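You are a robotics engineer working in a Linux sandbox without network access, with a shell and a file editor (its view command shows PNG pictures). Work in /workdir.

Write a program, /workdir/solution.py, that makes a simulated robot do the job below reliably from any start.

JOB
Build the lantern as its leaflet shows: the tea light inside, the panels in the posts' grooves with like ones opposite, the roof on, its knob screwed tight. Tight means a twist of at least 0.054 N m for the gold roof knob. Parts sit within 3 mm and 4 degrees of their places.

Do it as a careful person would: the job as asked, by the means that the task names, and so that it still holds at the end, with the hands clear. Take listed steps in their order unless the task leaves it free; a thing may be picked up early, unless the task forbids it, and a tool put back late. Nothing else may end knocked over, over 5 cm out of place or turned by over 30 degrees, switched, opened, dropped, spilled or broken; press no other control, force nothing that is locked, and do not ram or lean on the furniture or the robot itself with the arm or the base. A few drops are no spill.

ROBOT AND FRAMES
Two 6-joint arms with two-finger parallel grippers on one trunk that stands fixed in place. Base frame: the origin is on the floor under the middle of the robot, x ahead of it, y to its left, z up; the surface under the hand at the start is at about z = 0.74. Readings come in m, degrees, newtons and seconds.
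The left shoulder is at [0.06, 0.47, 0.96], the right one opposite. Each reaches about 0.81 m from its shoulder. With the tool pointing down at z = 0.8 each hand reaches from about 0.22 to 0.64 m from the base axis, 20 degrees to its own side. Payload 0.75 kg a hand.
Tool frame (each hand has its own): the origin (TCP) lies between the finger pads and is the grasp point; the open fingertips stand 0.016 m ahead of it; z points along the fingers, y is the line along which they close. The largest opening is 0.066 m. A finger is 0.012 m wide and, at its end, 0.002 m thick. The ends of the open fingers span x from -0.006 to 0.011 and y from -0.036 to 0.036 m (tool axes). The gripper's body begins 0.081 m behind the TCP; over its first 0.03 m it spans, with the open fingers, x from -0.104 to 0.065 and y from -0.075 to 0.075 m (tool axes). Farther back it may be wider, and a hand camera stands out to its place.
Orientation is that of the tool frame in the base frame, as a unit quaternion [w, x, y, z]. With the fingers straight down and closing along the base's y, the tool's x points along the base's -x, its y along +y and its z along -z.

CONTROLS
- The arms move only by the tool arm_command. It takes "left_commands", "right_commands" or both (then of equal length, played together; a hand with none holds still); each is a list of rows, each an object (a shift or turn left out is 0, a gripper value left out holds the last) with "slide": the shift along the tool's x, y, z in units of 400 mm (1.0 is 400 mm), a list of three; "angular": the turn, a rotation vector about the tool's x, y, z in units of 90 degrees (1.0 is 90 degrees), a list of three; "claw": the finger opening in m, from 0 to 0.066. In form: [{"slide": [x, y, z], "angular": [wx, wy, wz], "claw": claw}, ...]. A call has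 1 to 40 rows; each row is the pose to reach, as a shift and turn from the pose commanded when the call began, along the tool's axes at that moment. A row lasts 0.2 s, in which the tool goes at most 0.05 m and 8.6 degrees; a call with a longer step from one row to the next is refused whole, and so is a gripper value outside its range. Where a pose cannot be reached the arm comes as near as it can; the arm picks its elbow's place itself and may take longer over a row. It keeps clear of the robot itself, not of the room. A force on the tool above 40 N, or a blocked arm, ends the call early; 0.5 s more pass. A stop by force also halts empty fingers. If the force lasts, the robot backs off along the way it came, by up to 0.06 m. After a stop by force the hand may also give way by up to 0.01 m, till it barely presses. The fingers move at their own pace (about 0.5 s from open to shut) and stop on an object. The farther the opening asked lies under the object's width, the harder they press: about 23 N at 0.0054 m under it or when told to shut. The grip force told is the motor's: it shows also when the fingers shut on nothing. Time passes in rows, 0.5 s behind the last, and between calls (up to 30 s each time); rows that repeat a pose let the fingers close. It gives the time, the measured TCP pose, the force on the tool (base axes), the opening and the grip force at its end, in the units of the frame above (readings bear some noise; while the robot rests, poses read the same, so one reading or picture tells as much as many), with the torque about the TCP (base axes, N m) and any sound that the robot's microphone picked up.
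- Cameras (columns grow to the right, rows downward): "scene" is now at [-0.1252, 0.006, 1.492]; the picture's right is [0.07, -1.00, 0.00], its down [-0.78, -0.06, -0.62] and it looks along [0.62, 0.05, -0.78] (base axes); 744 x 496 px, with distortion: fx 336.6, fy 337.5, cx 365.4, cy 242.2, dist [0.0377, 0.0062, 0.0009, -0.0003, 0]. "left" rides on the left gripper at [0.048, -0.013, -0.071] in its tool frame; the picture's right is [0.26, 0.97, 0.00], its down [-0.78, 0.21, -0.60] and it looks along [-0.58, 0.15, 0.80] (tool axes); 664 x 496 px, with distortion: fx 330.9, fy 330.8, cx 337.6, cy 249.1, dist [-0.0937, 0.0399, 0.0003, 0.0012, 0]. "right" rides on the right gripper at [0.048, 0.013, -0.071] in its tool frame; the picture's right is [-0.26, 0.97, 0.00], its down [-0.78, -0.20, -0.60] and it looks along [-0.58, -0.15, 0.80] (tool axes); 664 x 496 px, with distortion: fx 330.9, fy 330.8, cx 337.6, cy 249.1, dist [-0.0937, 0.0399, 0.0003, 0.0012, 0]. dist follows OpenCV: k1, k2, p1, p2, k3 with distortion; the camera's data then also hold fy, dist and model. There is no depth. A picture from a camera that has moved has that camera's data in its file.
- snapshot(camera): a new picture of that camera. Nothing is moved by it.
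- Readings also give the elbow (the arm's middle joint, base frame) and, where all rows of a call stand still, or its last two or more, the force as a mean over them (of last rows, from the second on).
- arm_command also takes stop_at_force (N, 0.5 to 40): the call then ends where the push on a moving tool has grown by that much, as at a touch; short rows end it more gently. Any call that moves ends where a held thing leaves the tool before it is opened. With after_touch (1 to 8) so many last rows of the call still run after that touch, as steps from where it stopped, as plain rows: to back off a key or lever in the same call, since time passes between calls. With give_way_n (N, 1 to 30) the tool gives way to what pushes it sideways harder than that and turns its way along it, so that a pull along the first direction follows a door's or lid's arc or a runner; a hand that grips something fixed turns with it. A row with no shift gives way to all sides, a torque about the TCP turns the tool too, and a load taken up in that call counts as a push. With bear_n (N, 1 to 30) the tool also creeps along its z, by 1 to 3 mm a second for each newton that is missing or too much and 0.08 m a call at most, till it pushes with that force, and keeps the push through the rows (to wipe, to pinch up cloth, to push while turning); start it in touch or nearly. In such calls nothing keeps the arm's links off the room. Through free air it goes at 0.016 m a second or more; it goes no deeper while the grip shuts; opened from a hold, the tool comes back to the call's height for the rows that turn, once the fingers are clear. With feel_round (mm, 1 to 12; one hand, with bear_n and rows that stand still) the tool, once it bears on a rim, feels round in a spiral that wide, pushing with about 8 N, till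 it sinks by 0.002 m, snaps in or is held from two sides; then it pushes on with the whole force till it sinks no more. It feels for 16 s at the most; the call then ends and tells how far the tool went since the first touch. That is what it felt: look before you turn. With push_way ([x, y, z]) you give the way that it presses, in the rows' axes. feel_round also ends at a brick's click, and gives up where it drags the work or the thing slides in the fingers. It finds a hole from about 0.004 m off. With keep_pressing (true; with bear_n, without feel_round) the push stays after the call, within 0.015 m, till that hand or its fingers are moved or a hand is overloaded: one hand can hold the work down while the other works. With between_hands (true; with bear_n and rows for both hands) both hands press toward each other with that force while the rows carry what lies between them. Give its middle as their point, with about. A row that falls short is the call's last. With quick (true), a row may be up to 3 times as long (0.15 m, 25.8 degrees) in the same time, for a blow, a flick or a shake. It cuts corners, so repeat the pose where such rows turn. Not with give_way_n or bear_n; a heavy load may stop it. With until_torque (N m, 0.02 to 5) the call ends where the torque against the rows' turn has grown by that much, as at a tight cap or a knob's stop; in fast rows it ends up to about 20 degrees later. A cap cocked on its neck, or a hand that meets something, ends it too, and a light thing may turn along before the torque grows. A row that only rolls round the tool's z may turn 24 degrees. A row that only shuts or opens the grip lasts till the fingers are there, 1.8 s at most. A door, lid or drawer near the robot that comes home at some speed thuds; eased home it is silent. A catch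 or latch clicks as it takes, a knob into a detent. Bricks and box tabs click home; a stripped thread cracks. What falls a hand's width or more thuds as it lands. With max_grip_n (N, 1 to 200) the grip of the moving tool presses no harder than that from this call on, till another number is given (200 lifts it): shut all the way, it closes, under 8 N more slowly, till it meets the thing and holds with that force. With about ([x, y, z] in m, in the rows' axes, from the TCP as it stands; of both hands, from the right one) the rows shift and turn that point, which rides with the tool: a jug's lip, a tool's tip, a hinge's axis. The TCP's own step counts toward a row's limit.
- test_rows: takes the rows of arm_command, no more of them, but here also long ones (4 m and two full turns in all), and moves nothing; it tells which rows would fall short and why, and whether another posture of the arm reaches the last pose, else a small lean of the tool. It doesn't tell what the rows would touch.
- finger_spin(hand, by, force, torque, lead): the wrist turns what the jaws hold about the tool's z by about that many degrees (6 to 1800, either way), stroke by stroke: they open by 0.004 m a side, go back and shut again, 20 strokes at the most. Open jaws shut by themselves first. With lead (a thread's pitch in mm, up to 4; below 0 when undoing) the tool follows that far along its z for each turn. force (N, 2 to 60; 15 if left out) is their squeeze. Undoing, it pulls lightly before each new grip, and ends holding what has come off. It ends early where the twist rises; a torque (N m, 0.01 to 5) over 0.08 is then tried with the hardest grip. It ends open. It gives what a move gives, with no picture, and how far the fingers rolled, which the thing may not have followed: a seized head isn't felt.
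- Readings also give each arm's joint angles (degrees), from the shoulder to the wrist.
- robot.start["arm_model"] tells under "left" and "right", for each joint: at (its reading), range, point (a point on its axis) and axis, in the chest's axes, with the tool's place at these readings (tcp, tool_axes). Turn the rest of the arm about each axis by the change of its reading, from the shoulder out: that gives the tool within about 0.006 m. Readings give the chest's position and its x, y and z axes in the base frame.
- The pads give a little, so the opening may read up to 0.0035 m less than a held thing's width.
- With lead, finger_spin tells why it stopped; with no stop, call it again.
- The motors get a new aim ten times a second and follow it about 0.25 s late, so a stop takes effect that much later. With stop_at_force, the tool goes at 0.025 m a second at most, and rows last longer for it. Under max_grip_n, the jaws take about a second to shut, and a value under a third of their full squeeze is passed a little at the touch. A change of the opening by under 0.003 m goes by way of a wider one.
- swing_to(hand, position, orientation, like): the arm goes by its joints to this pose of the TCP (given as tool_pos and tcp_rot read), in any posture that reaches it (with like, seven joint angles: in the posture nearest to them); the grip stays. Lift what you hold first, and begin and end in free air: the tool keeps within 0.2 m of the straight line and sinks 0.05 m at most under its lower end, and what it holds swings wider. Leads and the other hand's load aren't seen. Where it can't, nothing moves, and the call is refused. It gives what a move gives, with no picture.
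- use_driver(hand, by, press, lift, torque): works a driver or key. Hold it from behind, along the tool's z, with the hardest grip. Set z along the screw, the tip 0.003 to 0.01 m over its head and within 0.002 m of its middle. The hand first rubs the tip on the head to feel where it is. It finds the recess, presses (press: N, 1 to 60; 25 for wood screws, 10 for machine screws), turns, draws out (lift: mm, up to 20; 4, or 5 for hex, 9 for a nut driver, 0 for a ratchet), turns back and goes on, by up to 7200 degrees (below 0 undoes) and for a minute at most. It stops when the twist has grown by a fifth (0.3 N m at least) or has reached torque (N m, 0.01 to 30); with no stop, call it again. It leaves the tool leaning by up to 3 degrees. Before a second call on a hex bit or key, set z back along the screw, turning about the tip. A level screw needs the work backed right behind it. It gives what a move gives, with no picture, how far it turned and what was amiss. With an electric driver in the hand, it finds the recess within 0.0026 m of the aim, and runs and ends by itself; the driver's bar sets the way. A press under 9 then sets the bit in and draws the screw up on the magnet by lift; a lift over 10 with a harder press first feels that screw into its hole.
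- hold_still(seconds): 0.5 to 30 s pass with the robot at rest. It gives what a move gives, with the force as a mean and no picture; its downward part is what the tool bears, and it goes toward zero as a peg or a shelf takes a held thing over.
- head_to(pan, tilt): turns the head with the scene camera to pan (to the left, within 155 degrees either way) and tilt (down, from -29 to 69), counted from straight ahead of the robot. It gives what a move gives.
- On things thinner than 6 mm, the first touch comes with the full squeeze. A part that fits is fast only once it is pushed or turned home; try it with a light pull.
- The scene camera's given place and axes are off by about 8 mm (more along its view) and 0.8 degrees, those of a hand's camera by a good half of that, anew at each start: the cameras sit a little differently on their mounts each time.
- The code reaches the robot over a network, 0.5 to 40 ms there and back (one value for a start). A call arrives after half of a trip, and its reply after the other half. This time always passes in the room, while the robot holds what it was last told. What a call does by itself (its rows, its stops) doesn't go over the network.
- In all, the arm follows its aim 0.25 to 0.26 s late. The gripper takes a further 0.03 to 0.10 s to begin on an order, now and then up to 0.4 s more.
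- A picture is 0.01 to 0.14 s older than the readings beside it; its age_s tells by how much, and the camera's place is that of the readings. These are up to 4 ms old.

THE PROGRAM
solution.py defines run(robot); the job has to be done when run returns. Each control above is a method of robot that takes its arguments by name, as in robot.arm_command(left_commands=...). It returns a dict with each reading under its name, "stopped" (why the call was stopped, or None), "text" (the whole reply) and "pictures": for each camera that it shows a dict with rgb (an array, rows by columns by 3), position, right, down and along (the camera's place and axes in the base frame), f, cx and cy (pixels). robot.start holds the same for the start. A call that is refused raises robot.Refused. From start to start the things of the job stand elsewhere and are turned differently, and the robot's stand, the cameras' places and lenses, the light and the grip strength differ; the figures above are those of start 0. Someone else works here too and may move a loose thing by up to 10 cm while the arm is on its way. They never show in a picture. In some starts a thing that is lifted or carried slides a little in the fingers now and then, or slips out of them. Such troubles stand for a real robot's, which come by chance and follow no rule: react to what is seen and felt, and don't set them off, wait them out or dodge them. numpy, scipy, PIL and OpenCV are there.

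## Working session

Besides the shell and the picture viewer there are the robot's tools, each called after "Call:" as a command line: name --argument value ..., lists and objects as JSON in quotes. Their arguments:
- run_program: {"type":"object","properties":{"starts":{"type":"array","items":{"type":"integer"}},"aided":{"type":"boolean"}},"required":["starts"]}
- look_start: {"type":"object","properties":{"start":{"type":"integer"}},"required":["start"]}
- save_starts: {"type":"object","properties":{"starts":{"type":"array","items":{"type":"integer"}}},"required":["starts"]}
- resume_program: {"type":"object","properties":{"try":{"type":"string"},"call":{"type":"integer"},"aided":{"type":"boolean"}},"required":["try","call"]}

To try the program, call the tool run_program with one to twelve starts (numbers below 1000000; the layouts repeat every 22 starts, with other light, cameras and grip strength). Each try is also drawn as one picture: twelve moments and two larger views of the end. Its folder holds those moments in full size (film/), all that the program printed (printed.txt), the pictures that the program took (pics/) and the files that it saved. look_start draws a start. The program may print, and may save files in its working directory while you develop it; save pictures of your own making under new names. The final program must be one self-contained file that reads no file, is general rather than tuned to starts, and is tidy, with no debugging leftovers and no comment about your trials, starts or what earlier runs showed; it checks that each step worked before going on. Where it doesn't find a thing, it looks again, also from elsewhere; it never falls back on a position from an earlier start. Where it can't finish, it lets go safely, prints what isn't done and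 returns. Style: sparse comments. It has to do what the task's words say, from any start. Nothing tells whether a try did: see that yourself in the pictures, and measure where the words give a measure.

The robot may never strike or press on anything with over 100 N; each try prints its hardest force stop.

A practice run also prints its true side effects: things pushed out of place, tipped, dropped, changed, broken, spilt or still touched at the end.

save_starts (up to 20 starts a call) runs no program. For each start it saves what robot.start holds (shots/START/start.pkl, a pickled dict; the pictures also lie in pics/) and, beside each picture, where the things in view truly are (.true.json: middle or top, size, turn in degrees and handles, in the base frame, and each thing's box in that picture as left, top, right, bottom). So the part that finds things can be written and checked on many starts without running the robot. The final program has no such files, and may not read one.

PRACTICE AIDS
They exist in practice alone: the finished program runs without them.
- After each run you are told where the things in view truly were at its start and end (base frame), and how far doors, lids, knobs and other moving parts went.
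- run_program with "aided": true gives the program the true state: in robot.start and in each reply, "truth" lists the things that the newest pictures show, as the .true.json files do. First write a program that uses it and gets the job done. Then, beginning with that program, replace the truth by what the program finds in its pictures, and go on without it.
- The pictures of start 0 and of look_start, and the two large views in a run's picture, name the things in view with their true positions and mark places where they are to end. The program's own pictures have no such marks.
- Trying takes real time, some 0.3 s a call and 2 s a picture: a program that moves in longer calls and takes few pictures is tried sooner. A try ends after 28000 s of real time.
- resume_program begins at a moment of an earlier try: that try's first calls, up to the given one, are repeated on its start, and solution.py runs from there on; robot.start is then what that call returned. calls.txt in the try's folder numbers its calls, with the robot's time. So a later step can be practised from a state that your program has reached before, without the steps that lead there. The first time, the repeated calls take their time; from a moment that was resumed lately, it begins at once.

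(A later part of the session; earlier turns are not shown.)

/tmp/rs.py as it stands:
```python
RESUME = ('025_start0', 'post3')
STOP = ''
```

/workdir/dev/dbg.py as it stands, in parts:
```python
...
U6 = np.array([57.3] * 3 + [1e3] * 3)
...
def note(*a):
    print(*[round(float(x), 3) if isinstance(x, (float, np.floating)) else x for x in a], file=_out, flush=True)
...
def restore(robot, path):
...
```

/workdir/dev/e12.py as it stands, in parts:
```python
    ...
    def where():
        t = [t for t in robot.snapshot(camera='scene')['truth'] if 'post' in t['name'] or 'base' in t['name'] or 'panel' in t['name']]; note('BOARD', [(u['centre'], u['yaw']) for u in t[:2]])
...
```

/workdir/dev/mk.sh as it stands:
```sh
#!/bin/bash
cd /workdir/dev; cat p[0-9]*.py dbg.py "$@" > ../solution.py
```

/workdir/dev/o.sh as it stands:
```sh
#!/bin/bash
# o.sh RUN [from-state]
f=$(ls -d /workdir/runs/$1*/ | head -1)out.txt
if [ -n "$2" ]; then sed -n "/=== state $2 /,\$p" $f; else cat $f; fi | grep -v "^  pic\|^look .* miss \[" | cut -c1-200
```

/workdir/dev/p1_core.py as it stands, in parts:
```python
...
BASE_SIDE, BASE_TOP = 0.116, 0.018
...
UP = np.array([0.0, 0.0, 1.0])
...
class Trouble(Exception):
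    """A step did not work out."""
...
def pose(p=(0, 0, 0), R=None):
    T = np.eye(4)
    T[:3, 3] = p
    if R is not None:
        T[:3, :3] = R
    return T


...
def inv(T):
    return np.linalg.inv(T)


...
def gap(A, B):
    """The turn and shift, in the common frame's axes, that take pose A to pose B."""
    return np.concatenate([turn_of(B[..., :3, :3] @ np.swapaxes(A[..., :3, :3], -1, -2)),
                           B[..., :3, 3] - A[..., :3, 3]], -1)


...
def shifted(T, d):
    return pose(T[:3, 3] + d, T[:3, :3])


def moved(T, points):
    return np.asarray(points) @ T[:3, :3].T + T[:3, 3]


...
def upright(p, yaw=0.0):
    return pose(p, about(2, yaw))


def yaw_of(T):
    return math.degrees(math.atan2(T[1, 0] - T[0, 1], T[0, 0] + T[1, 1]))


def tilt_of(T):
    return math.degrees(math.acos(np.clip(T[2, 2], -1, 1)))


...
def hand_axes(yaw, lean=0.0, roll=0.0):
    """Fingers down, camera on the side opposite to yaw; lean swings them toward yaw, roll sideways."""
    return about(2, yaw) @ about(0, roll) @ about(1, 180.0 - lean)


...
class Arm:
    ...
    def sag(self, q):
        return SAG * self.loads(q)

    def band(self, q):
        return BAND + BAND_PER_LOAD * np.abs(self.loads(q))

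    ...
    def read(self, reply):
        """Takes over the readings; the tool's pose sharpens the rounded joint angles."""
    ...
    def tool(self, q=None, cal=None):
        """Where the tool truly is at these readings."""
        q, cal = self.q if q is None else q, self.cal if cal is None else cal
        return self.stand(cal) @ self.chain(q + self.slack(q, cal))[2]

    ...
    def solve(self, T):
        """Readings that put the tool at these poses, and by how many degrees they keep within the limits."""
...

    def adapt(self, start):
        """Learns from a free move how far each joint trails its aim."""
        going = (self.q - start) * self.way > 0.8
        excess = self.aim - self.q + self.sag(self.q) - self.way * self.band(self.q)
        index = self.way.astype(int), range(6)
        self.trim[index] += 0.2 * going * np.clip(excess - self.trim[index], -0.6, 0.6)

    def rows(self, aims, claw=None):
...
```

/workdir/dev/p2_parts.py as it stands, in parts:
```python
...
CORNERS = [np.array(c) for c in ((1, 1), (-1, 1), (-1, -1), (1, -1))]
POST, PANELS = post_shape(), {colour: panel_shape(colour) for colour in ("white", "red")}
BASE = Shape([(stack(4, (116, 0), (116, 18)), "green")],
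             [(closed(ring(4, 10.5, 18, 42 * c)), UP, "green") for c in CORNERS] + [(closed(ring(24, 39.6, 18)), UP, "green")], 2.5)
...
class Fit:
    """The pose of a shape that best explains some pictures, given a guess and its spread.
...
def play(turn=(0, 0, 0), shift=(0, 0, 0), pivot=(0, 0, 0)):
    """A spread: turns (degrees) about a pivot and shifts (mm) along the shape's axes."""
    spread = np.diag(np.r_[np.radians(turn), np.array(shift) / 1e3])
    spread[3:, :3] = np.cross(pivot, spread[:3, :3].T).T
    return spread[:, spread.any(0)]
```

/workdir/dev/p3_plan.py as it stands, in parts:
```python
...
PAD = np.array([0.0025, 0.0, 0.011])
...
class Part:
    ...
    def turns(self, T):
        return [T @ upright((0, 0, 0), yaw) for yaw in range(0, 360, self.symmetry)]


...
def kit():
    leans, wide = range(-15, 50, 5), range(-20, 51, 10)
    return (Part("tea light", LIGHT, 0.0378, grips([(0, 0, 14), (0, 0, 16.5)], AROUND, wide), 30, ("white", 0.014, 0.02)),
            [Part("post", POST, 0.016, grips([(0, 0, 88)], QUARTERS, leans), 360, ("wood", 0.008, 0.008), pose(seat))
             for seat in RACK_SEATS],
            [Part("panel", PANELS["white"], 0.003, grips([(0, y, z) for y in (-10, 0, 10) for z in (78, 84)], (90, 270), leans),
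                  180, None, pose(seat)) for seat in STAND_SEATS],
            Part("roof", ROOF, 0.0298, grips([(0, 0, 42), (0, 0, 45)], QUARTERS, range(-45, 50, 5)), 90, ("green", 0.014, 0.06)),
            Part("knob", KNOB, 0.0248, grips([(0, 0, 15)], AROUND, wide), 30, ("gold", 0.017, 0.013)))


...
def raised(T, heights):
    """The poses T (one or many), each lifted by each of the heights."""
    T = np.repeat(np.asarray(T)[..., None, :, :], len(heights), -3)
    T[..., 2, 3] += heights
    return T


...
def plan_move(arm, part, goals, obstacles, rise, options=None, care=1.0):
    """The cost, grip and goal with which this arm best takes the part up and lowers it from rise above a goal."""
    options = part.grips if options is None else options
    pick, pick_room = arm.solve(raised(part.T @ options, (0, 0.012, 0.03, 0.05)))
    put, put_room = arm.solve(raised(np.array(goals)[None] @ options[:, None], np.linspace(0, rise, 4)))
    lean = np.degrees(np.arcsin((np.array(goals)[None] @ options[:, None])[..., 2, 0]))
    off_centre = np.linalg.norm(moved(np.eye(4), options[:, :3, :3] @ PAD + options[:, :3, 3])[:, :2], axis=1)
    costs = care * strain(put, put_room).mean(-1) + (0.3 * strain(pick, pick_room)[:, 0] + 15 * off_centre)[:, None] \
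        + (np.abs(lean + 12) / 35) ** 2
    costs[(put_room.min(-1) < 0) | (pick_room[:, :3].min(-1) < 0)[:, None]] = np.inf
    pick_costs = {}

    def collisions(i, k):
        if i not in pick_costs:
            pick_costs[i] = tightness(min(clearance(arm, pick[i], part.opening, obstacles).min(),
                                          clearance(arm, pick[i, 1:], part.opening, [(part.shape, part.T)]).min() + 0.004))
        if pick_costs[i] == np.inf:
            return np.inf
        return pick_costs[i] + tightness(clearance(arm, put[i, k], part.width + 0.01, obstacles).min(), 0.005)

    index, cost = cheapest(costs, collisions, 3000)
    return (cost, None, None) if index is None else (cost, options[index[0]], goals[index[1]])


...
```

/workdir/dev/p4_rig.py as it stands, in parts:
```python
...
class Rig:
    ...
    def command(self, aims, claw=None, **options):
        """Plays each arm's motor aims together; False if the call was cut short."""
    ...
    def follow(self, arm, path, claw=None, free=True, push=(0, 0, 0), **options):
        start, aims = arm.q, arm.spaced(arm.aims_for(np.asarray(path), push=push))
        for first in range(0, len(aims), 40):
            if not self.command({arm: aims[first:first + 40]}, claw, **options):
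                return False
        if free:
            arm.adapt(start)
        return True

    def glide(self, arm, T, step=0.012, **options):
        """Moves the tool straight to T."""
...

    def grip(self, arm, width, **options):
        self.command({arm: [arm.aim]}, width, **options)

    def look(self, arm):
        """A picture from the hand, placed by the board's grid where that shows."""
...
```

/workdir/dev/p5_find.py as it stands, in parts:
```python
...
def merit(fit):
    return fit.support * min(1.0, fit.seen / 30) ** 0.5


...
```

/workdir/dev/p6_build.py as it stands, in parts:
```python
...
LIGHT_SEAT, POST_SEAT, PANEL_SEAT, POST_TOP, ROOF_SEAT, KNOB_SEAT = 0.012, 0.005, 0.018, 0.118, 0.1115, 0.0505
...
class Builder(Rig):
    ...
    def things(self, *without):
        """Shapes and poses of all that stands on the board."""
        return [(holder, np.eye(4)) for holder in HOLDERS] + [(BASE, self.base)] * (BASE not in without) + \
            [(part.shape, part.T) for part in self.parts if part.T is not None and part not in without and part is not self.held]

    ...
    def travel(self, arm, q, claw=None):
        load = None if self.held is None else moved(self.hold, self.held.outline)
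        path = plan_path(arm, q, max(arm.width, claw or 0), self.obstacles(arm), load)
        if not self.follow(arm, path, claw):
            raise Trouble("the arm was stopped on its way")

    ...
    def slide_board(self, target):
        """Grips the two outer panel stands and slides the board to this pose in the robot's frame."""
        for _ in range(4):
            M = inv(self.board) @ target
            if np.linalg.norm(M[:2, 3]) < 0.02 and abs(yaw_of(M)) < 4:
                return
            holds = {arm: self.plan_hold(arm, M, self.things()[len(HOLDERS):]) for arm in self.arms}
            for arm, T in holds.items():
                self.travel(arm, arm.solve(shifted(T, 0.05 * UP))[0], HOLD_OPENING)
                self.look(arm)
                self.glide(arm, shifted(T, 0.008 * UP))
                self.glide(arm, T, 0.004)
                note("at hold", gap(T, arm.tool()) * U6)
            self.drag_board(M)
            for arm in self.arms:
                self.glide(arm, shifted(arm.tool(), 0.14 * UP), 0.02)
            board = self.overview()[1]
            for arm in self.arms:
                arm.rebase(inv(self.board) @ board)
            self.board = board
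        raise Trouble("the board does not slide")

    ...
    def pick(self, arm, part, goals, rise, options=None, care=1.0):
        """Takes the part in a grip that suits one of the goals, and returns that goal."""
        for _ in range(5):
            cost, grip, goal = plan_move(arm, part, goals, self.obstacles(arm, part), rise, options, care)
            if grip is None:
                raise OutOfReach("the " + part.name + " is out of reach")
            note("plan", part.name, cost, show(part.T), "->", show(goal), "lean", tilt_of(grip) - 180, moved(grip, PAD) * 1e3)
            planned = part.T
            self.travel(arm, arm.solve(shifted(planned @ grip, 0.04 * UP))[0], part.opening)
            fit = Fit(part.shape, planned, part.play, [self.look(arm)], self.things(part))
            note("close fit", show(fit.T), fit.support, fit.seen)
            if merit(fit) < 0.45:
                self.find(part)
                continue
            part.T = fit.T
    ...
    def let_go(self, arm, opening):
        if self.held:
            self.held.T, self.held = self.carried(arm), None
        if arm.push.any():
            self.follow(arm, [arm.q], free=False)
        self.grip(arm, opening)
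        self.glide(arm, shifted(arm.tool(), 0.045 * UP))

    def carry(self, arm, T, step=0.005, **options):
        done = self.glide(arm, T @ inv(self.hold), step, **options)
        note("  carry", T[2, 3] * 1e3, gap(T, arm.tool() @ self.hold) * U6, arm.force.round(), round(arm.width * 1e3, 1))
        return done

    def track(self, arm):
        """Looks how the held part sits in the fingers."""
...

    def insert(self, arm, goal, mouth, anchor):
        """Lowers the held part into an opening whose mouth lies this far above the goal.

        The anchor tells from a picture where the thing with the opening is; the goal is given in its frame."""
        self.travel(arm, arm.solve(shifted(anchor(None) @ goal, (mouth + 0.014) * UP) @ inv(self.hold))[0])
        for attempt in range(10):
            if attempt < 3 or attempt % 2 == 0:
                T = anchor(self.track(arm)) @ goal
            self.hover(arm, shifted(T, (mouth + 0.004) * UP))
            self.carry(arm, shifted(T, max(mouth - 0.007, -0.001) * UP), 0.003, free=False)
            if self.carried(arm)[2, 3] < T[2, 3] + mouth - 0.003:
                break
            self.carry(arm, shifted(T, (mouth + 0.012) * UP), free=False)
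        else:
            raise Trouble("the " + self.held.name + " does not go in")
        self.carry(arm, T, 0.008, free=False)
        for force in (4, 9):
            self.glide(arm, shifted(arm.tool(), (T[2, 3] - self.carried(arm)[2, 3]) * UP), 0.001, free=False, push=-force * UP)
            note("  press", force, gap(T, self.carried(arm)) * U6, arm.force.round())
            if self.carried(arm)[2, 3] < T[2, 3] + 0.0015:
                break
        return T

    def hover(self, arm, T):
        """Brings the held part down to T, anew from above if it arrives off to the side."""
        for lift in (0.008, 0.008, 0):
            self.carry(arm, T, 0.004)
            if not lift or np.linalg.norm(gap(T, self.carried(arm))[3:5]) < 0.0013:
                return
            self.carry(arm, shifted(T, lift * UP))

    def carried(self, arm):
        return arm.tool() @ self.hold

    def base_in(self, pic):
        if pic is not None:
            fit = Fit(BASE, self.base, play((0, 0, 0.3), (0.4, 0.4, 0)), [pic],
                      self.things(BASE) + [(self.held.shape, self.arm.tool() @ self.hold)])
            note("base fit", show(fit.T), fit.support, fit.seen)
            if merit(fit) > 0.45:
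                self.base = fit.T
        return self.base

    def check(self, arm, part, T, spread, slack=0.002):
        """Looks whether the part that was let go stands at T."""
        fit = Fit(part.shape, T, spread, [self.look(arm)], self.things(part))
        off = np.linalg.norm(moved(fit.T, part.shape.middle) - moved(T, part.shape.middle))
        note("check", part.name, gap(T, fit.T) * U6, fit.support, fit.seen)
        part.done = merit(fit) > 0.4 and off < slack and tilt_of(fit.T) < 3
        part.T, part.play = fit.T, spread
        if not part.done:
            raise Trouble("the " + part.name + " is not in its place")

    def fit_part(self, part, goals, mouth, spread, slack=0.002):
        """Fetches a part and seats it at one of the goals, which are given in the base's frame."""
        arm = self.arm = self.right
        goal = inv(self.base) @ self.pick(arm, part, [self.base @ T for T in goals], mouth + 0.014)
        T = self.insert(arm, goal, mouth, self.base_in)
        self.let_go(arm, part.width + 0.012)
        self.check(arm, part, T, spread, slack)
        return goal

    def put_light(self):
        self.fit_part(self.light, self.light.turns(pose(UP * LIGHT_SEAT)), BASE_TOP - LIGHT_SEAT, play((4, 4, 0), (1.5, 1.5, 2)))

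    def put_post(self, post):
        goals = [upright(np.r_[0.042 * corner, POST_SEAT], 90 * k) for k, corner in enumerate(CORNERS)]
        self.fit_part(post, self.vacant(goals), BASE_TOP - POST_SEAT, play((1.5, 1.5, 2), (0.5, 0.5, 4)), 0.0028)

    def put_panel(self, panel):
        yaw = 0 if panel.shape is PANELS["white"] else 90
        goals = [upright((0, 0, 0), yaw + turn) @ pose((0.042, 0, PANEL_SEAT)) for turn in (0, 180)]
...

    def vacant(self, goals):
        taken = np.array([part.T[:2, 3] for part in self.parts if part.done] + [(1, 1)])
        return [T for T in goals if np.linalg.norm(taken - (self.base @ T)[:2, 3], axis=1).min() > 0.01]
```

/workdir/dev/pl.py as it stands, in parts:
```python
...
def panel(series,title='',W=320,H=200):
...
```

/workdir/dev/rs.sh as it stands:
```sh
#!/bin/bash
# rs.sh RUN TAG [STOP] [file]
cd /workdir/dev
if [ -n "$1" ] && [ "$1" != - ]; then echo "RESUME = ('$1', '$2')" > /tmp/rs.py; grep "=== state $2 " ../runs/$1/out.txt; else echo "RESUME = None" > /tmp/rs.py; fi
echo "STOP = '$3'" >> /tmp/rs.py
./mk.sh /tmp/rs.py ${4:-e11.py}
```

View /workdir/runs/026_start0/film.png

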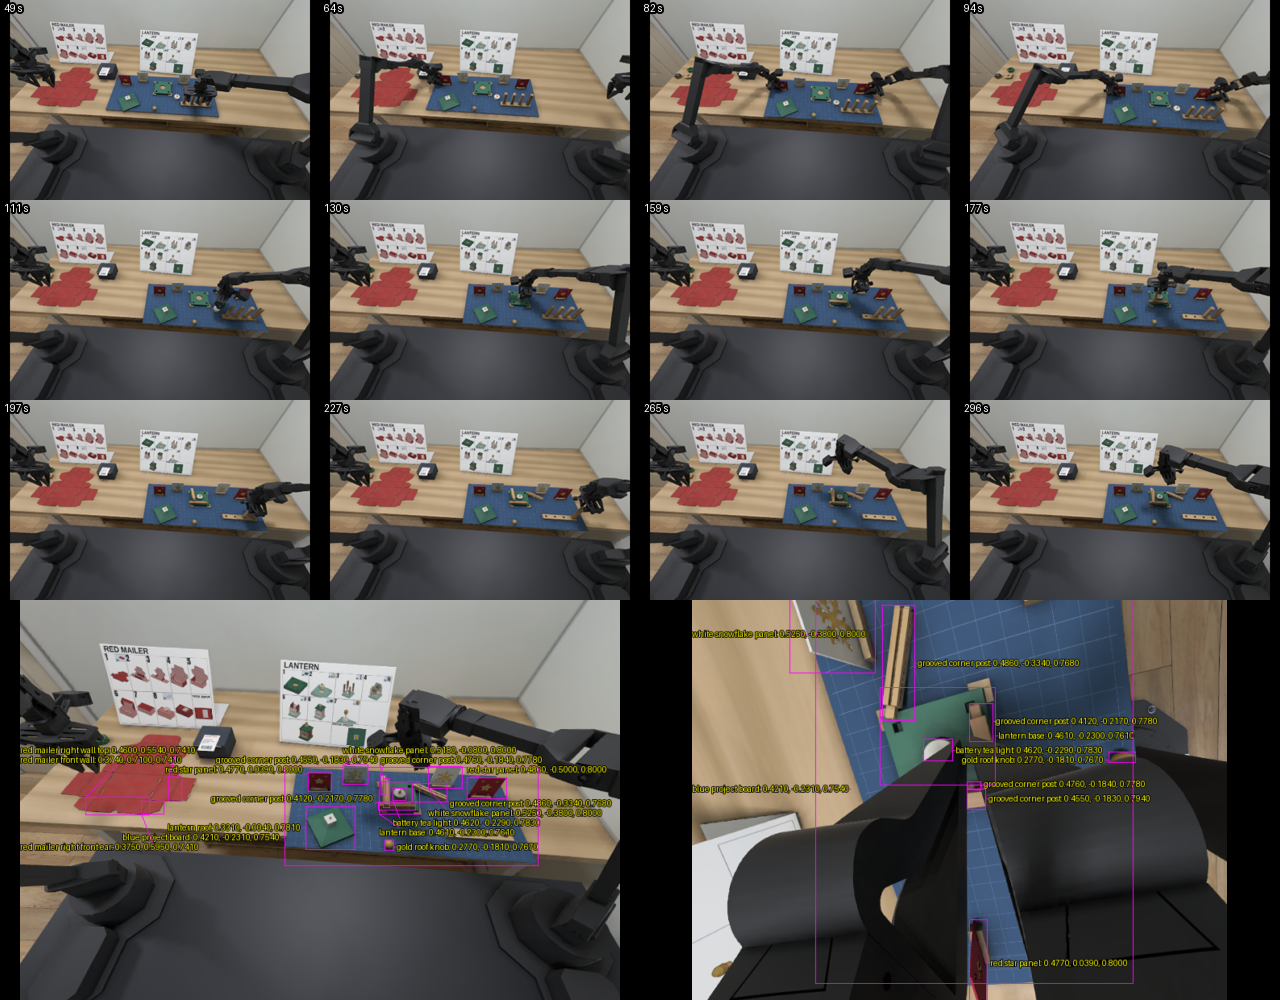

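```bash
cd /workdir/dev; cat > e13.py <<'EOF'


def run(robot):
    b = restore(robot, '/workdir/runs/%s/state_%s.pkl' % RESUME); a = b.right
    a.read(robot.start); note('lag', a.aim - a.q + a.sag(a.q))
    for T in (pose((0.082, 0, 0.215), hand_axes(90, 20)), pose((0.0, 0, 0.215), hand_axes(90, 10)), pose((0.082, 0.04, 0.10), hand_axes(0, 10))):
        b.travel(a, a.solve(shifted(T, 0.016 * UP))[0], 0.002); note('q0', a.q)
        for step in (0.004, 0.002):
            def aims(zs):
                q = a.solve(raised(T, zs))[0]; way = np.sign(q[-1] - q[0])
                return (q - a.sag(q) + way * (a.band(q) + a.trim[way.astype(int), range(6)]))
            for end in (0, 0, 0, 0, -0.002, -0.002, -0.004, -0.004):
                b.command({a: aims(np.linspace(0, 0.014, 4))})
                b.command({a: aims(np.arange(0.012, end - step / 2 - 1e-6, -step).clip(end))})
                note(step, end, gap(shifted(T, end * UP), a.tool()) * U6, a.force)
        a.way = np.zeros(6); a.aim = a.aim
EOF
./rs.sh 025_start0 in "" e13.py
```

```text
=== state in call 45 t 103.6
```

Call:
resume_program --try "025_start0" --call 45 --aided true

```text
start 0: the program ran to its end; ended at 257 s after 99 calls; force stops 0; side effects: none; picture: runs/027_start0/film.png
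truly, at the start (base frame, m): battery tea light middle [0.46, -0.081, 0.771], turned 3.0 degrees; grooved corner post middle [0.41, -0.125, 0.809], turned 0.0 degrees; grooved corner post middle [0.41, -0.175, 0.809], turned 0.0 degrees; grooved corner post middle [0.41, -0.225, 0.809], turned 90.0 degrees; grooved corner post middle [0.41, -0.275, 0.809], turned -90.0 degrees; white snowflake panel middle [0.599, 0.17, 0.8], turned -90.0 degrees; red star panel middle [0.559, -0.25, 0.8], turned -90.0 degrees; white snowflake panel middle [0.599, -0.13, 0.8], turned -90.0 degrees; red star panel middle [0.559, 0.29, 0.8], turned -90.0 degrees; lantern roof middle [0.403, 0.241, 0.781], turned -149.0 degrees; gold roof knob middle [0.356, 0.063, 0.767], turned -175.0 degrees; blue project board middle [0.5, 0.02, 0.754], turned -90.0 degrees; lantern base middle [0.54, 0.02, 0.761], turned -90.0 degrees
truly, at the end (base frame, m): battery tea light middle [0.384, -0.33, 0.771], turned 2.0 degrees; grooved corner post middle [0.333, -0.376, 0.809], turned 0.0 degrees; grooved corner post middle [0.333, -0.426, 0.809], turned 0.0 degrees; grooved corner post middle [0.334, -0.476, 0.809], turned 90.0 degrees; grooved corner post middle [0.334, -0.526, 0.809], turned -90.0 degrees; white snowflake panel middle [0.518, -0.08, 0.8], turned -90.0 degrees; red star panel middle [0.486, -0.5, 0.8], turned -90.0 degrees; white snowflake panel middle [0.525, -0.38, 0.8], turned -90.0 degrees; red star panel middle [0.477, 0.039, 0.8], turned -90.0 degrees; lantern roof middle [0.331, -0.004, 0.781], turned -151.0 degrees; gold roof knob middle [0.277, -0.181, 0.767], turned -178.0 degrees; lantern base middle [0.461, -0.23, 0.761], turned -90.0 degrees; blue project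 board middle [0.421, -0.231, 0.754], turned -90.0 degrees; red mailer right front ear middle [0.375, 0.595, 0.741], turned to -0.0 degrees (shut 90.0, open 0.0); red mailer front wall middle [0.374, 0.71, 0.741], turned to 0.0 degrees (shut 90.0, open 0.0); red mailer right wall top middle [0.46, 0.554, 0.741], turned to 0.0 degrees (shut 90.0, open 0.0)
truly, parts that move: red mailer right front ear turns from 90 (shut) to 0 (open) degrees: -0 at the start, -0 to -0 on the way, -0 at the end; red mailer front wall turns from 90 (shut) to 0 (open) degrees: 0 at the start, 0 to 0 on the way, 0 at the end; red mailer right wall top turns from 90 (shut) to 0 (open) degrees: 0 at the start, 0 to 0 on the way, 0 at the end; red mailer right outer wall turns from 90 (shut) to 0 (open) degrees: -0 at the start, -0 to -0 on the way, -0 at the end; red mailer right inner wall turns from 90 (shut) to 0 (open) degrees: 0 at the start, 0 to 0 on the way, 0 at the end; red mailer right back ear turns from 90 (shut) to 0 (open) degrees: 0 at the start, 0 to 0 on the way, 0 at the end
```

```bash
cd /workdir/dev; ./o.sh 027
```

```text
lag [-0.2  -0.97 -0.4   0.3   0.37 -0.06]
q0 [ 20.59  23.55  75.01  20.14  74.01 -74.39]
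0.004 0 [ 0.04  0.1  -0.1   0.17  1.42 -1.15] [1.9 0.5 2.9]
0.004 0 [ 0.19 -0.01 -0.01 -0.09  1.28 -1.81] [1.5 0.  2.8]
0.004 0 [ 0.03  0.27 -0.13  0.69  1.61 -0.85] [2.  0.6 3.4]
0.004 0 [ 0.23  0.07 -0.09  0.21  1.68 -2.17] [ 1.9 -0.1  3.1]
0.004 -0.002 [ 0.24  0.17  0.04 -0.13  1.98 -2.85] [-2.4 -1.6  0.5]
0.004 -0.002 [ 0.09  0.1  -0.03  0.2   2.14 -1.57] [2.4 0.3 2.6]
0.004 -0.004 [ 0.15  0.12  0.03  0.15  2.25 -1.48] [2.1 1.4 2.5]
0.004 -0.004 [ 0.23  0.24 -0.05 -0.88  2.49 -1.85] [1.7 0.8 3.6]
0.002 0 [ 0.23  0.11 -0.03  0.11  2.45 -0.69] [ 2.3 -0.9  2.4]
0.002 0 [ 0.12  0.15 -0.15 -0.73  1.84 -1.57] [1.8 0.4 2.9]
0.002 0 [ 0.16  0.    0.02 -0.28  1.96 -1.27] [2.2 0.9 3.4]
0.002 0 [ 0.15  0.05 -0.01 -0.24  1.95 -2.18] [2.1 1.6 3.1]
0.002 -0.002 [ 0.04  0.14 -0.02  0.19  2.15 -1.26] [1.9 0.6 3.3]
0.002 -0.002 [ 0.03  0.08 -0.08  0.1   2.14 -1.87] [2.6 0.4 2.2]
0.002 -0.004 [ 0.16  0.01  0.02 -0.24  1.65 -1.57] [2.9 0.3 2.9]
0.002 -0.004 [ 0.08  0.18 -0.13  0.18  1.65 -2.36] [1.7 0.3 3.5]
q0 [ 28.97  10.98  91.21  10.14  71.52 -64.48]
0.004 0 [ 0.23  0.13 -0.   -0.92  1.73 -1.63] [ 1.6 -0.4  3.5]
0.004 0 [ 0.1  -0.05 -0.27 -0.52  1.94 -1.52] [1.7 0.  3.2]
0.004 0 [ 0.03  0.29 -0.06 -0.57  1.7  -1.73] [ 2.  -0.2  3.4]
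0.004 0 [ 0.04  0.09  0.1  -1.45  1.6  -1.51] [1.7 0.8 3.6]
0.004 -0.002 [ 0.19  0.22 -0.11 -0.83  2.15 -1.6 ] [1.6 0.4 2.9]
0.004 -0.002 [ 0.2   0.   -0.07 -1.77  1.35 -1.51] [1.4 0.9 3.8]
0.004 -0.004 [ 0.28 -0.02 -0.27 -1.75  1.37 -1.75] [0.9 1.1 3.1]
0.004 -0.004 [ 0.27  0.35 -0.06 -1.23  1.58 -2.42] [1.2 0.5 2.7]
0.002 0 [ 0.27  0.12  0.2  -1.26  1.73 -1.62] [1.6 1.6 3.3]
0.002 0 [ 0.24  0.37  0.   -1.23  2.03 -2.09] [1.6 0.2 2.9]
0.002 0 [ 0.25  0.41  0.09 -1.35  2.24 -1.51] [1.6 1.1 3. ]
0.002 0 [ 0.25  0.11 -0.07 -0.91  2.32 -1.24] [1.4 0.4 3.7]
0.002 -0.002 [ 0.2   0.32 -0.06 -0.76  2.13 -1.29] [1.2 1.  3. ]
0.002 -0.002 [ 0.17  0.36 -0.16 -1.54  1.54 -2.5 ] [1.2 1.2 2.6]
0.002 -0.004 [ 0.17  0.15 -0.06 -0.99  1.62 -1.93] [0.7 0.6 2.9]
0.002 -0.004 [ 0.21  0.27 -0.2  -1.04  1.67 -2.14] [1.1 0.3 3.6]
q0 [34.01 32.48 80.29 -5.6  57.69 35.7 ]
0.004 0 [-0.33 -0.06 -0.1  -0.87  0.18 -0.97] [2.1 0.5 3.2]
0.004 0 [-0.1  -0.22 -0.2  -0.38 -0.26 -0.72] [2.6 0.9 1.9]
0.004 0 [-0.47 -0.13 -0.15 -0.46 -0.79 -0.68] [2.4 0.9 3.2]
0.004 0 [-0.37 -0.19  0.11  0.04  0.01 -0.99] [1.4 0.9 2.4]
0.004 -0.002 [-0.34 -0.14  0.14  0.03 -0.47 -1.6 ] [1.7 1.3 3.3]
0.004 -0.002 [-0.31 -0.03  0.03  0.44 -0.18 -0.81] [1.7 1.4 2.7]
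0.004 -0.004 [-0.14 -0.21 -0.08 -0.77 -0.26 -0.91] [1.7 0.8 2.9]
0.004 -0.004 [-0.11 -0.15 -0.04 -1.3  -0.39 -1.28] [1.  1.  3.1]
0.002 0 [-0.04 -0.01 -0.06 -1.24 -0.35 -1.41] [1.1 1.  2.3]
0.002 0 [-0.26 -0.    0.18 -1.42 -0.93 -1.21] [0.9 0.8 3.2]
0.002 0 [-0.08 -0.03  0.12 -0.7   0.34 -1.87] [1.3 1.1 2.4]
0.002 0 [-0.07 -0.01 -0.09 -0.88 -0.93 -1.1 ] [1.2 0.4 2.1]
0.002 -0.002 [-0.18  0.03  0.   -0.29 -0.27 -1.6 ] [2.7 1.7 3.6]
0.002 -0.002 [-0.07 -0.24 -0.15 -0.76 -1.16 -1.01] [2.4 1.1 1.8]
0.002 -0.004 [-0.15 -0.05  0.26 -1.5  -1.16 -1.21] [2.1 1.9 3.7]
0.002 -0.004 [-0.22 -0.04 -0.06 -1.1  -1.57 -1.3 ] [2.1 0.9 2.5]
```

```bash
cd /workdir/dev; python3 - <<'EOF'
import re
s=open('p1_core.py').read()
s=s.replace('''    def adapt(self, start):
        """Learns from a free move how far each joint trails its aim."""
        going = (self.q - start) * self.way > 0.8
        excess = self.aim - self.q + self.sag(self.q) - self.way * self.band(self.q)
        index = self.way.astype(int), range(6)
        self.trim[index] += 0.2 * going * np.clip(excess - self.trim[index], -0.6, 0.6)
''','''    def adapt(self, gains):
        """Learns from a free move how far each joint trails its aim."""
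        excess = self.aim - self.q + self.sag(self.q) - self.way * self.band(self.q)
        index = self.way.astype(int), range(6)
        self.trim[index] += gains * np.clip(excess - self.trim[index], -0.7, 0.7)
''')
open('p1_core.py','w').write(s)
s=open('p4_rig.py').read()
s=s.replace('''            arm.adapt(start)
''','''            arm.adapt(0.2 * ((arm.q - start) * arm.way > 0.8))
''')
s=s.replace('''    def grip(self, arm, width, **options):''','''    def hover(self, arm, T, point=(0, 0, 0), tolerance=np.eye(3)[:2] / 0.0008, tries=5):
        """Lowers the tool to T, always the same way, till the joints' friction is learnt and a point of the tool arrives true."""
        goal, top = arm.solve(raised(T, (0, 0.01)))[0]
        top = goal - np.sign(goal - top) * np.maximum(np.abs(goal - top), 0.45)
        for k in range(tries):
            if not (self.follow(arm, [top], free=False) and self.follow(arm, np.linspace(top, goal, 4)[1:], free=False)):
                raise Trouble("the arm was stopped")
            arm.adapt(0.9 / (k + 1) ** 0.6)
            miss = moved(T, point) - moved(arm.tool(), point)
            note("  hover", miss * 1e3, arm.force.round())
            if np.linalg.norm(tolerance @ miss) < 1 and abs(miss[2]) < 0.0012:
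                break

    def grip(self, arm, width, **options):''')
open('p4_rig.py','w').write(s)
s=open('p3_plan.py').read()
s=s.replace("leans, wide = range(-15, 50, 5), range(-20, 51, 10)","leans, wide = range(-40, 50, 5), range(-30, 51, 10)")
s=s.replace("+ (np.abs(lean + 12) / 35) ** 2","+ (np.abs(lean + 15) / np.where(lean > -15, 22, 40)) ** 2")
open('p3_plan.py','w').write(s)

s=open('p6_build.py').read()
a=s.index("    def insert(self"); b=s.index("    def vacant(self")
s=s[:a]+'''    def carried(self, arm):
        return arm.tool() @ self.hold

    def refit(self, arm, shape, T, spread, pic, *without):
        """Where a fixed thing that should be near T shows in the picture, beside the held part."""
        fit = Fit(shape, T, spread, [pic], self.things(*without) + [(self.held.shape, self.carried(arm))])
        note("refit", gap(T, fit.T) * U6, fit.support, fit.seen)
        return fit.T if merit(fit) > 0.45 else T

    def insert(self, arm, T, mouth, locate, tolerance):
        """Lowers the held part to its seat, near T, through an opening this far above; locate finds the seat in a picture."""
        def above(height):
            return shifted(T, height * UP) @ inv(self.hold)

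        self.travel(arm, arm.solve(above(mouth + 0.018))[0])
        for attempt in range(8):
            self.hover(arm, above(mouth + 0.008), tries=1)
            T = locate(self.track(arm))
            self.hover(arm, above(mouth + 0.003), self.hold[:3, 3], tolerance)
            if self.sink(arm, T, mouth, locate):
                return T
            self.carry(arm, shifted(T, (mouth + 0.012) * UP), 0.008, free=False)
        raise Trouble("the " + self.held.name + " does not go in")

    def sink(self, arm, T, mouth, locate):
        """Lowers the held part in stages and presses it home; False as soon as it meets anything on the way."""
        def off(height):
            return gap(shifted(T, height * UP), self.carried(arm))[3:]

        height, free = mouth - 0.005, arm.force[2]
        self.carry(arm, shifted(T, height * UP), 0.003, free=False)
        if arm.force[2] > free + 3.5 and off(height)[2] > 0.0008 or off(height)[2] > 0.0028:
            return False
        if mouth > 0.02:
            hold, seat = self.hold, locate(self.track(arm))
            slip = np.linalg.norm(moved(hold, self.held.outline) - moved(self.hold, self.held.outline), axis=1).max()
            note("slip", slip * 1e3, gap(T, seat) * U6)
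            if slip > 0.002 or np.linalg.norm(gap(T, seat)[3:]) > 0.0012:
                return False
        for height in [h for h in (0.08, 0.06, 0.03) if h < height] + [0.002] * (height > 0.004):
            self.carry(arm, shifted(T, height * UP), 0.007, free=False)
            if off(height)[2] > 0.004 or np.linalg.norm(off(height)[:2]) > 0.004:
                return False
        for force in (3, 7):
            self.glide(arm, shifted(arm.tool(), -off(0)[2] * UP), 0.001, free=False, push=-force * UP)
            note("  press", force, gap(T, self.carried(arm)) * U6, arm.force.round())
            if off(0)[2] < 0.0015:
                break
        return off(0)[2] < 0.003

    def check(self, arm, part, T, spread, slack=0.002):
        """Looks whether the part that was let go stands at T."""
        fit = Fit(part.shape, T, spread, [self.look(arm)], self.things(part))
        off = np.linalg.norm(moved(fit.T, part.shape.middle) - moved(T, part.shape.middle))
        note("check", part.name, gap(T, fit.T) * U6, fit.support, fit.seen)
        part.done = merit(fit) > 0.4 and off < slack and tilt_of(fit.T) < 3
        part.T, part.play = fit.T, spread
        if not part.done:
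            raise Trouble("the " + part.name + " is not in its place")

    def fit_part(self, part, goals, mouth, spread, slack=0.002):
        """Fetches a part and seats it at one of the goals, which are given in the base's frame."""
        arm = self.right
        goal = inv(self.base) @ self.pick(arm, part, [self.base @ T for T in goals], mouth + 0.018)

        def on_base(pic):
            self.base = self.refit(arm, BASE, self.base, play((0, 0, 0.3), (0.4, 0.4, 0)), pic, BASE)
            return self.base @ goal

        def in_grooves(pic):
            T, mouths = self.base @ goal, []
            for side in (-1, 1):
                post = min(self.posts, key=lambda p: np.linalg.norm(p.T[:3, 3] - moved(T, (0, 0.042 * side, 0))))
                seen = self.refit(arm, POST, post.T, play((0.4, 0.4, 1), (0.4, 0.4, 0)), pic, post)
                mouths.append(min(moved(seen, [(-0.0065, 0, 0.113), (0, -0.0065, 0.113)]), key=lambda p: np.linalg.norm(p - T[:3, 3])))
            x, y, _ = mouths[1] - mouths[0]
            return upright(np.r_[np.mean(mouths, 0)[:2], T[2, 3]], math.degrees(math.atan2(-x, y)))

        flat = part in self.panels
        tolerance = (self.base @ goal)[:3, :2].T / [[0.00045], [0.0009]] if flat else np.eye(3)[:2] / 0.0008
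        T = self.insert(arm, self.base @ goal, mouth, in_grooves if flat else on_base, tolerance)
        self.let_go(arm, part.width + 0.012)
        self.check(arm, part, T, spread, slack)

    def put_light(self):
        self.fit_part(self.light, self.light.turns(pose(UP * LIGHT_SEAT)), BASE_TOP - LIGHT_SEAT, play((4, 4, 0), (1.5, 1.5, 2)))

    def put_post(self, post):
        goals = [upright(np.r_[0.042 * corner, POST_SEAT], 90 * k) for k, corner in enumerate(CORNERS)]
        self.fit_part(post, self.vacant(goals), BASE_TOP - POST_SEAT, play((1.5, 1.5, 2), (0.5, 0.5, 4)), 0.0028)
        post.T = upright(np.r_[post.T[:2, 3], POST_SEAT], yaw_of(post.T))

    def put_panel(self, panel):
        yaw = 0 if panel.shape is PANELS["white"] else 90
        goals = [upright((0, 0, 0), yaw + turn) @ pose((0.042, 0, PANEL_SEAT)) for turn in (0, 180)]
        self.fit_part(panel, [T for goal in self.vacant(goals) for T in panel.turns(goal)], POST_TOP - PANEL_SEAT,
                      play((1, 1.5, 1), (1, 1, 4)), 0.0028)

    def put_roof(self):
        self.fit_part(self.roof, self.roof.turns(pose(UP * ROOF_SEAT)), POST_TOP - ROOF_SEAT, play((2, 2, 2), (2, 2, 3)), 0.003)

'''+s[b:]
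s=s.replace('''        self.glide(arm, shifted(T, 0.008 * UP))
        self.glide(arm, T, 0.004)
        note("at grip", gap(T, arm.tool()) * U6)
        if np.linalg.norm(gap(T, arm.tool())[3:]) > 0.002:
            self.glide(arm, T, 0.004)
            note("at grip", gap(T, arm.tool()) * U6)
''','''        self.glide(arm, shifted(T, 0.015 * UP))
        self.hover(arm, T, PAD, np.eye(3)[:2] / 0.0012, 3)
''')
s=s.replace('''"lean", tilt_of(grip) - 180''','''"lean", math.degrees(math.asin(grip[2, 0])), "q", arm.solve(goal @ grip)[0].round()''')
open('p6_build.py','w').write(s)
EOF
./rs.sh 018_start0 survey
```

```text
=== state survey call 23 t 53.2
```

Call:
resume_program --try "018_start0" --call 23 --aided true

```text
start 0: the program crashed; ended at 497 s after 374 calls; force stops 0; side effects: lantern panel3 is still touched; picture: runs/028_start0/film.png
truly, at the start (base frame, m): battery tea light middle [0.46, -0.081, 0.771], turned 3.0 degrees; grooved corner post middle [0.41, -0.125, 0.809], turned 0.0 degrees; grooved corner post middle [0.41, -0.175, 0.809], turned 0.0 degrees; grooved corner post middle [0.41, -0.225, 0.809], turned 90.0 degrees; grooved corner post middle [0.41, -0.275, 0.809], turned -90.0 degrees; white snowflake panel middle [0.599, 0.17, 0.8], turned -90.0 degrees; red star panel middle [0.559, -0.25, 0.8], turned -90.0 degrees; white snowflake panel middle [0.599, -0.13, 0.8], turned -90.0 degrees; red star panel middle [0.559, 0.29, 0.8], turned -90.0 degrees; lantern roof middle [0.403, 0.241, 0.781], turned -149.0 degrees; gold roof knob middle [0.356, 0.063, 0.767], turned -175.0 degrees; blue project board middle [0.5, 0.02, 0.754], turned -90.0 degrees; lantern base middle [0.54, 0.02, 0.761], turned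 -90.0 degrees
truly, at the end (base frame, m): grooved corner post middle [0.419, -0.276, 0.813], turned -180.0 degrees; grooved corner post middle [0.419, -0.192, 0.813], turned 90.0 degrees; grooved corner post middle [0.503, -0.276, 0.813], turned -90.0 degrees; grooved corner post middle [0.503, -0.192, 0.813], turned 0.0 degrees; white snowflake panel middle [0.503, -0.234, 0.818], turned -89.0 degrees; red star panel middle [0.461, -0.276, 0.818], turned 0.0 degrees; white snowflake panel middle [0.419, -0.234, 0.818], turned -90.0 degrees; red star panel middle [0.452, -0.191, 0.935], turned -178.0 degrees; lantern roof middle [0.33, -0.009, 0.781], turned -151.0 degrees; gold roof knob middle [0.276, -0.186, 0.767], turned -177.0 degrees; lantern base middle [0.461, -0.234, 0.761], turned -90.0 degrees; blue project board middle [0.421, -0.234, 0.754], turned -90.0 degrees; red mailer right front ear middle [0.375, 0.595, 0.741], turned to -0.0 degrees (shut 90.0, open 0.0); red mailer front wall middle [0.374, 0.71, 0.741], turned to 0.0 degrees (shut 90.0, open 0.0); red mailer right wall top middle [0.46, 0.554, 0.741], turned to 0.0 degrees (shut 90.0, open 0.0); red mailer right outer wall middle [0.46, 0.587, 0.741], turned to -0.0 degrees (shut 90.0, open 0.0)
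truly, parts that move: red mailer right front ear turns from 90 (shut) to 0 (open) degrees: -0 at the start, -0 to -0 on the way, -0 at the end; red mailer front wall turns from 90 (shut) to 0 (open) degrees: 0 at the start, 0 to 0 on the way, 0 at the end; red mailer right wall top turns from 90 (shut) to 0 (open) degrees: 0 at the start, 0 to 0 on the way, 0 at the end; red mailer right outer wall turns from 90 (shut) to 0 (open) degrees: -0 at the start, -0 to -0 on the way, -0 at the end; red mailer right inner wall turns from 90 (shut) to 0 (open) degrees: 0 at the start, 0 to 0 on the way, 0 at the end; red mailer right back ear turns from 90 (shut) to 0 (open) degrees: 0 at the start, 0 to 0 on the way, 0 at the end
Traceback (most recent call last):
  File "solution.py", line 1503, in run
    try: step()
         ~~~~^^
  File "solution.py", line 1500, in <lambda>
    + [('panel%d' % k, lambda k=k: b.put_panel(sorted(b.panels, key=lambda p: p.shape is PANELS['red'])[k])) for k in range(4)] + [('roof', b.put_roof), ('back', b.move_back)]
                                   ~~~~~~~~~~~^^^^^^^^^^^^^^^^^^^^^^^^^^^^^^^^^^^^^^^^^^^^^^^^^^^^^^^^^^^^^
  File "solution.py", line 1423, in put_panel
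    self.fit_part(panel, [T for goal in self.vacant(goals) for T in panel.turns(goal)], POST_TOP - PANEL_SEAT,
    ~~~~~~~~~~~~~^^^^^^^^^^^^^^^^^^^^^^^^^^^^^^^^^^^^^^^^^^^^^^^^^^^^^^^^^^^^^^^^^^^^^^^^^^^^^^^^^^^^^^^^^^^^^
  File "solution.py", line 1408, in fit_part
    T = self.insert(arm, self.base @ goal, mouth, in_grooves if flat else on_base, tolerance)
  File "solution.py", line 1350, in insert
    raise Trouble("the " + self.held.name + " does not go in")
<run_path>.Trouble: the panel does not go in
```

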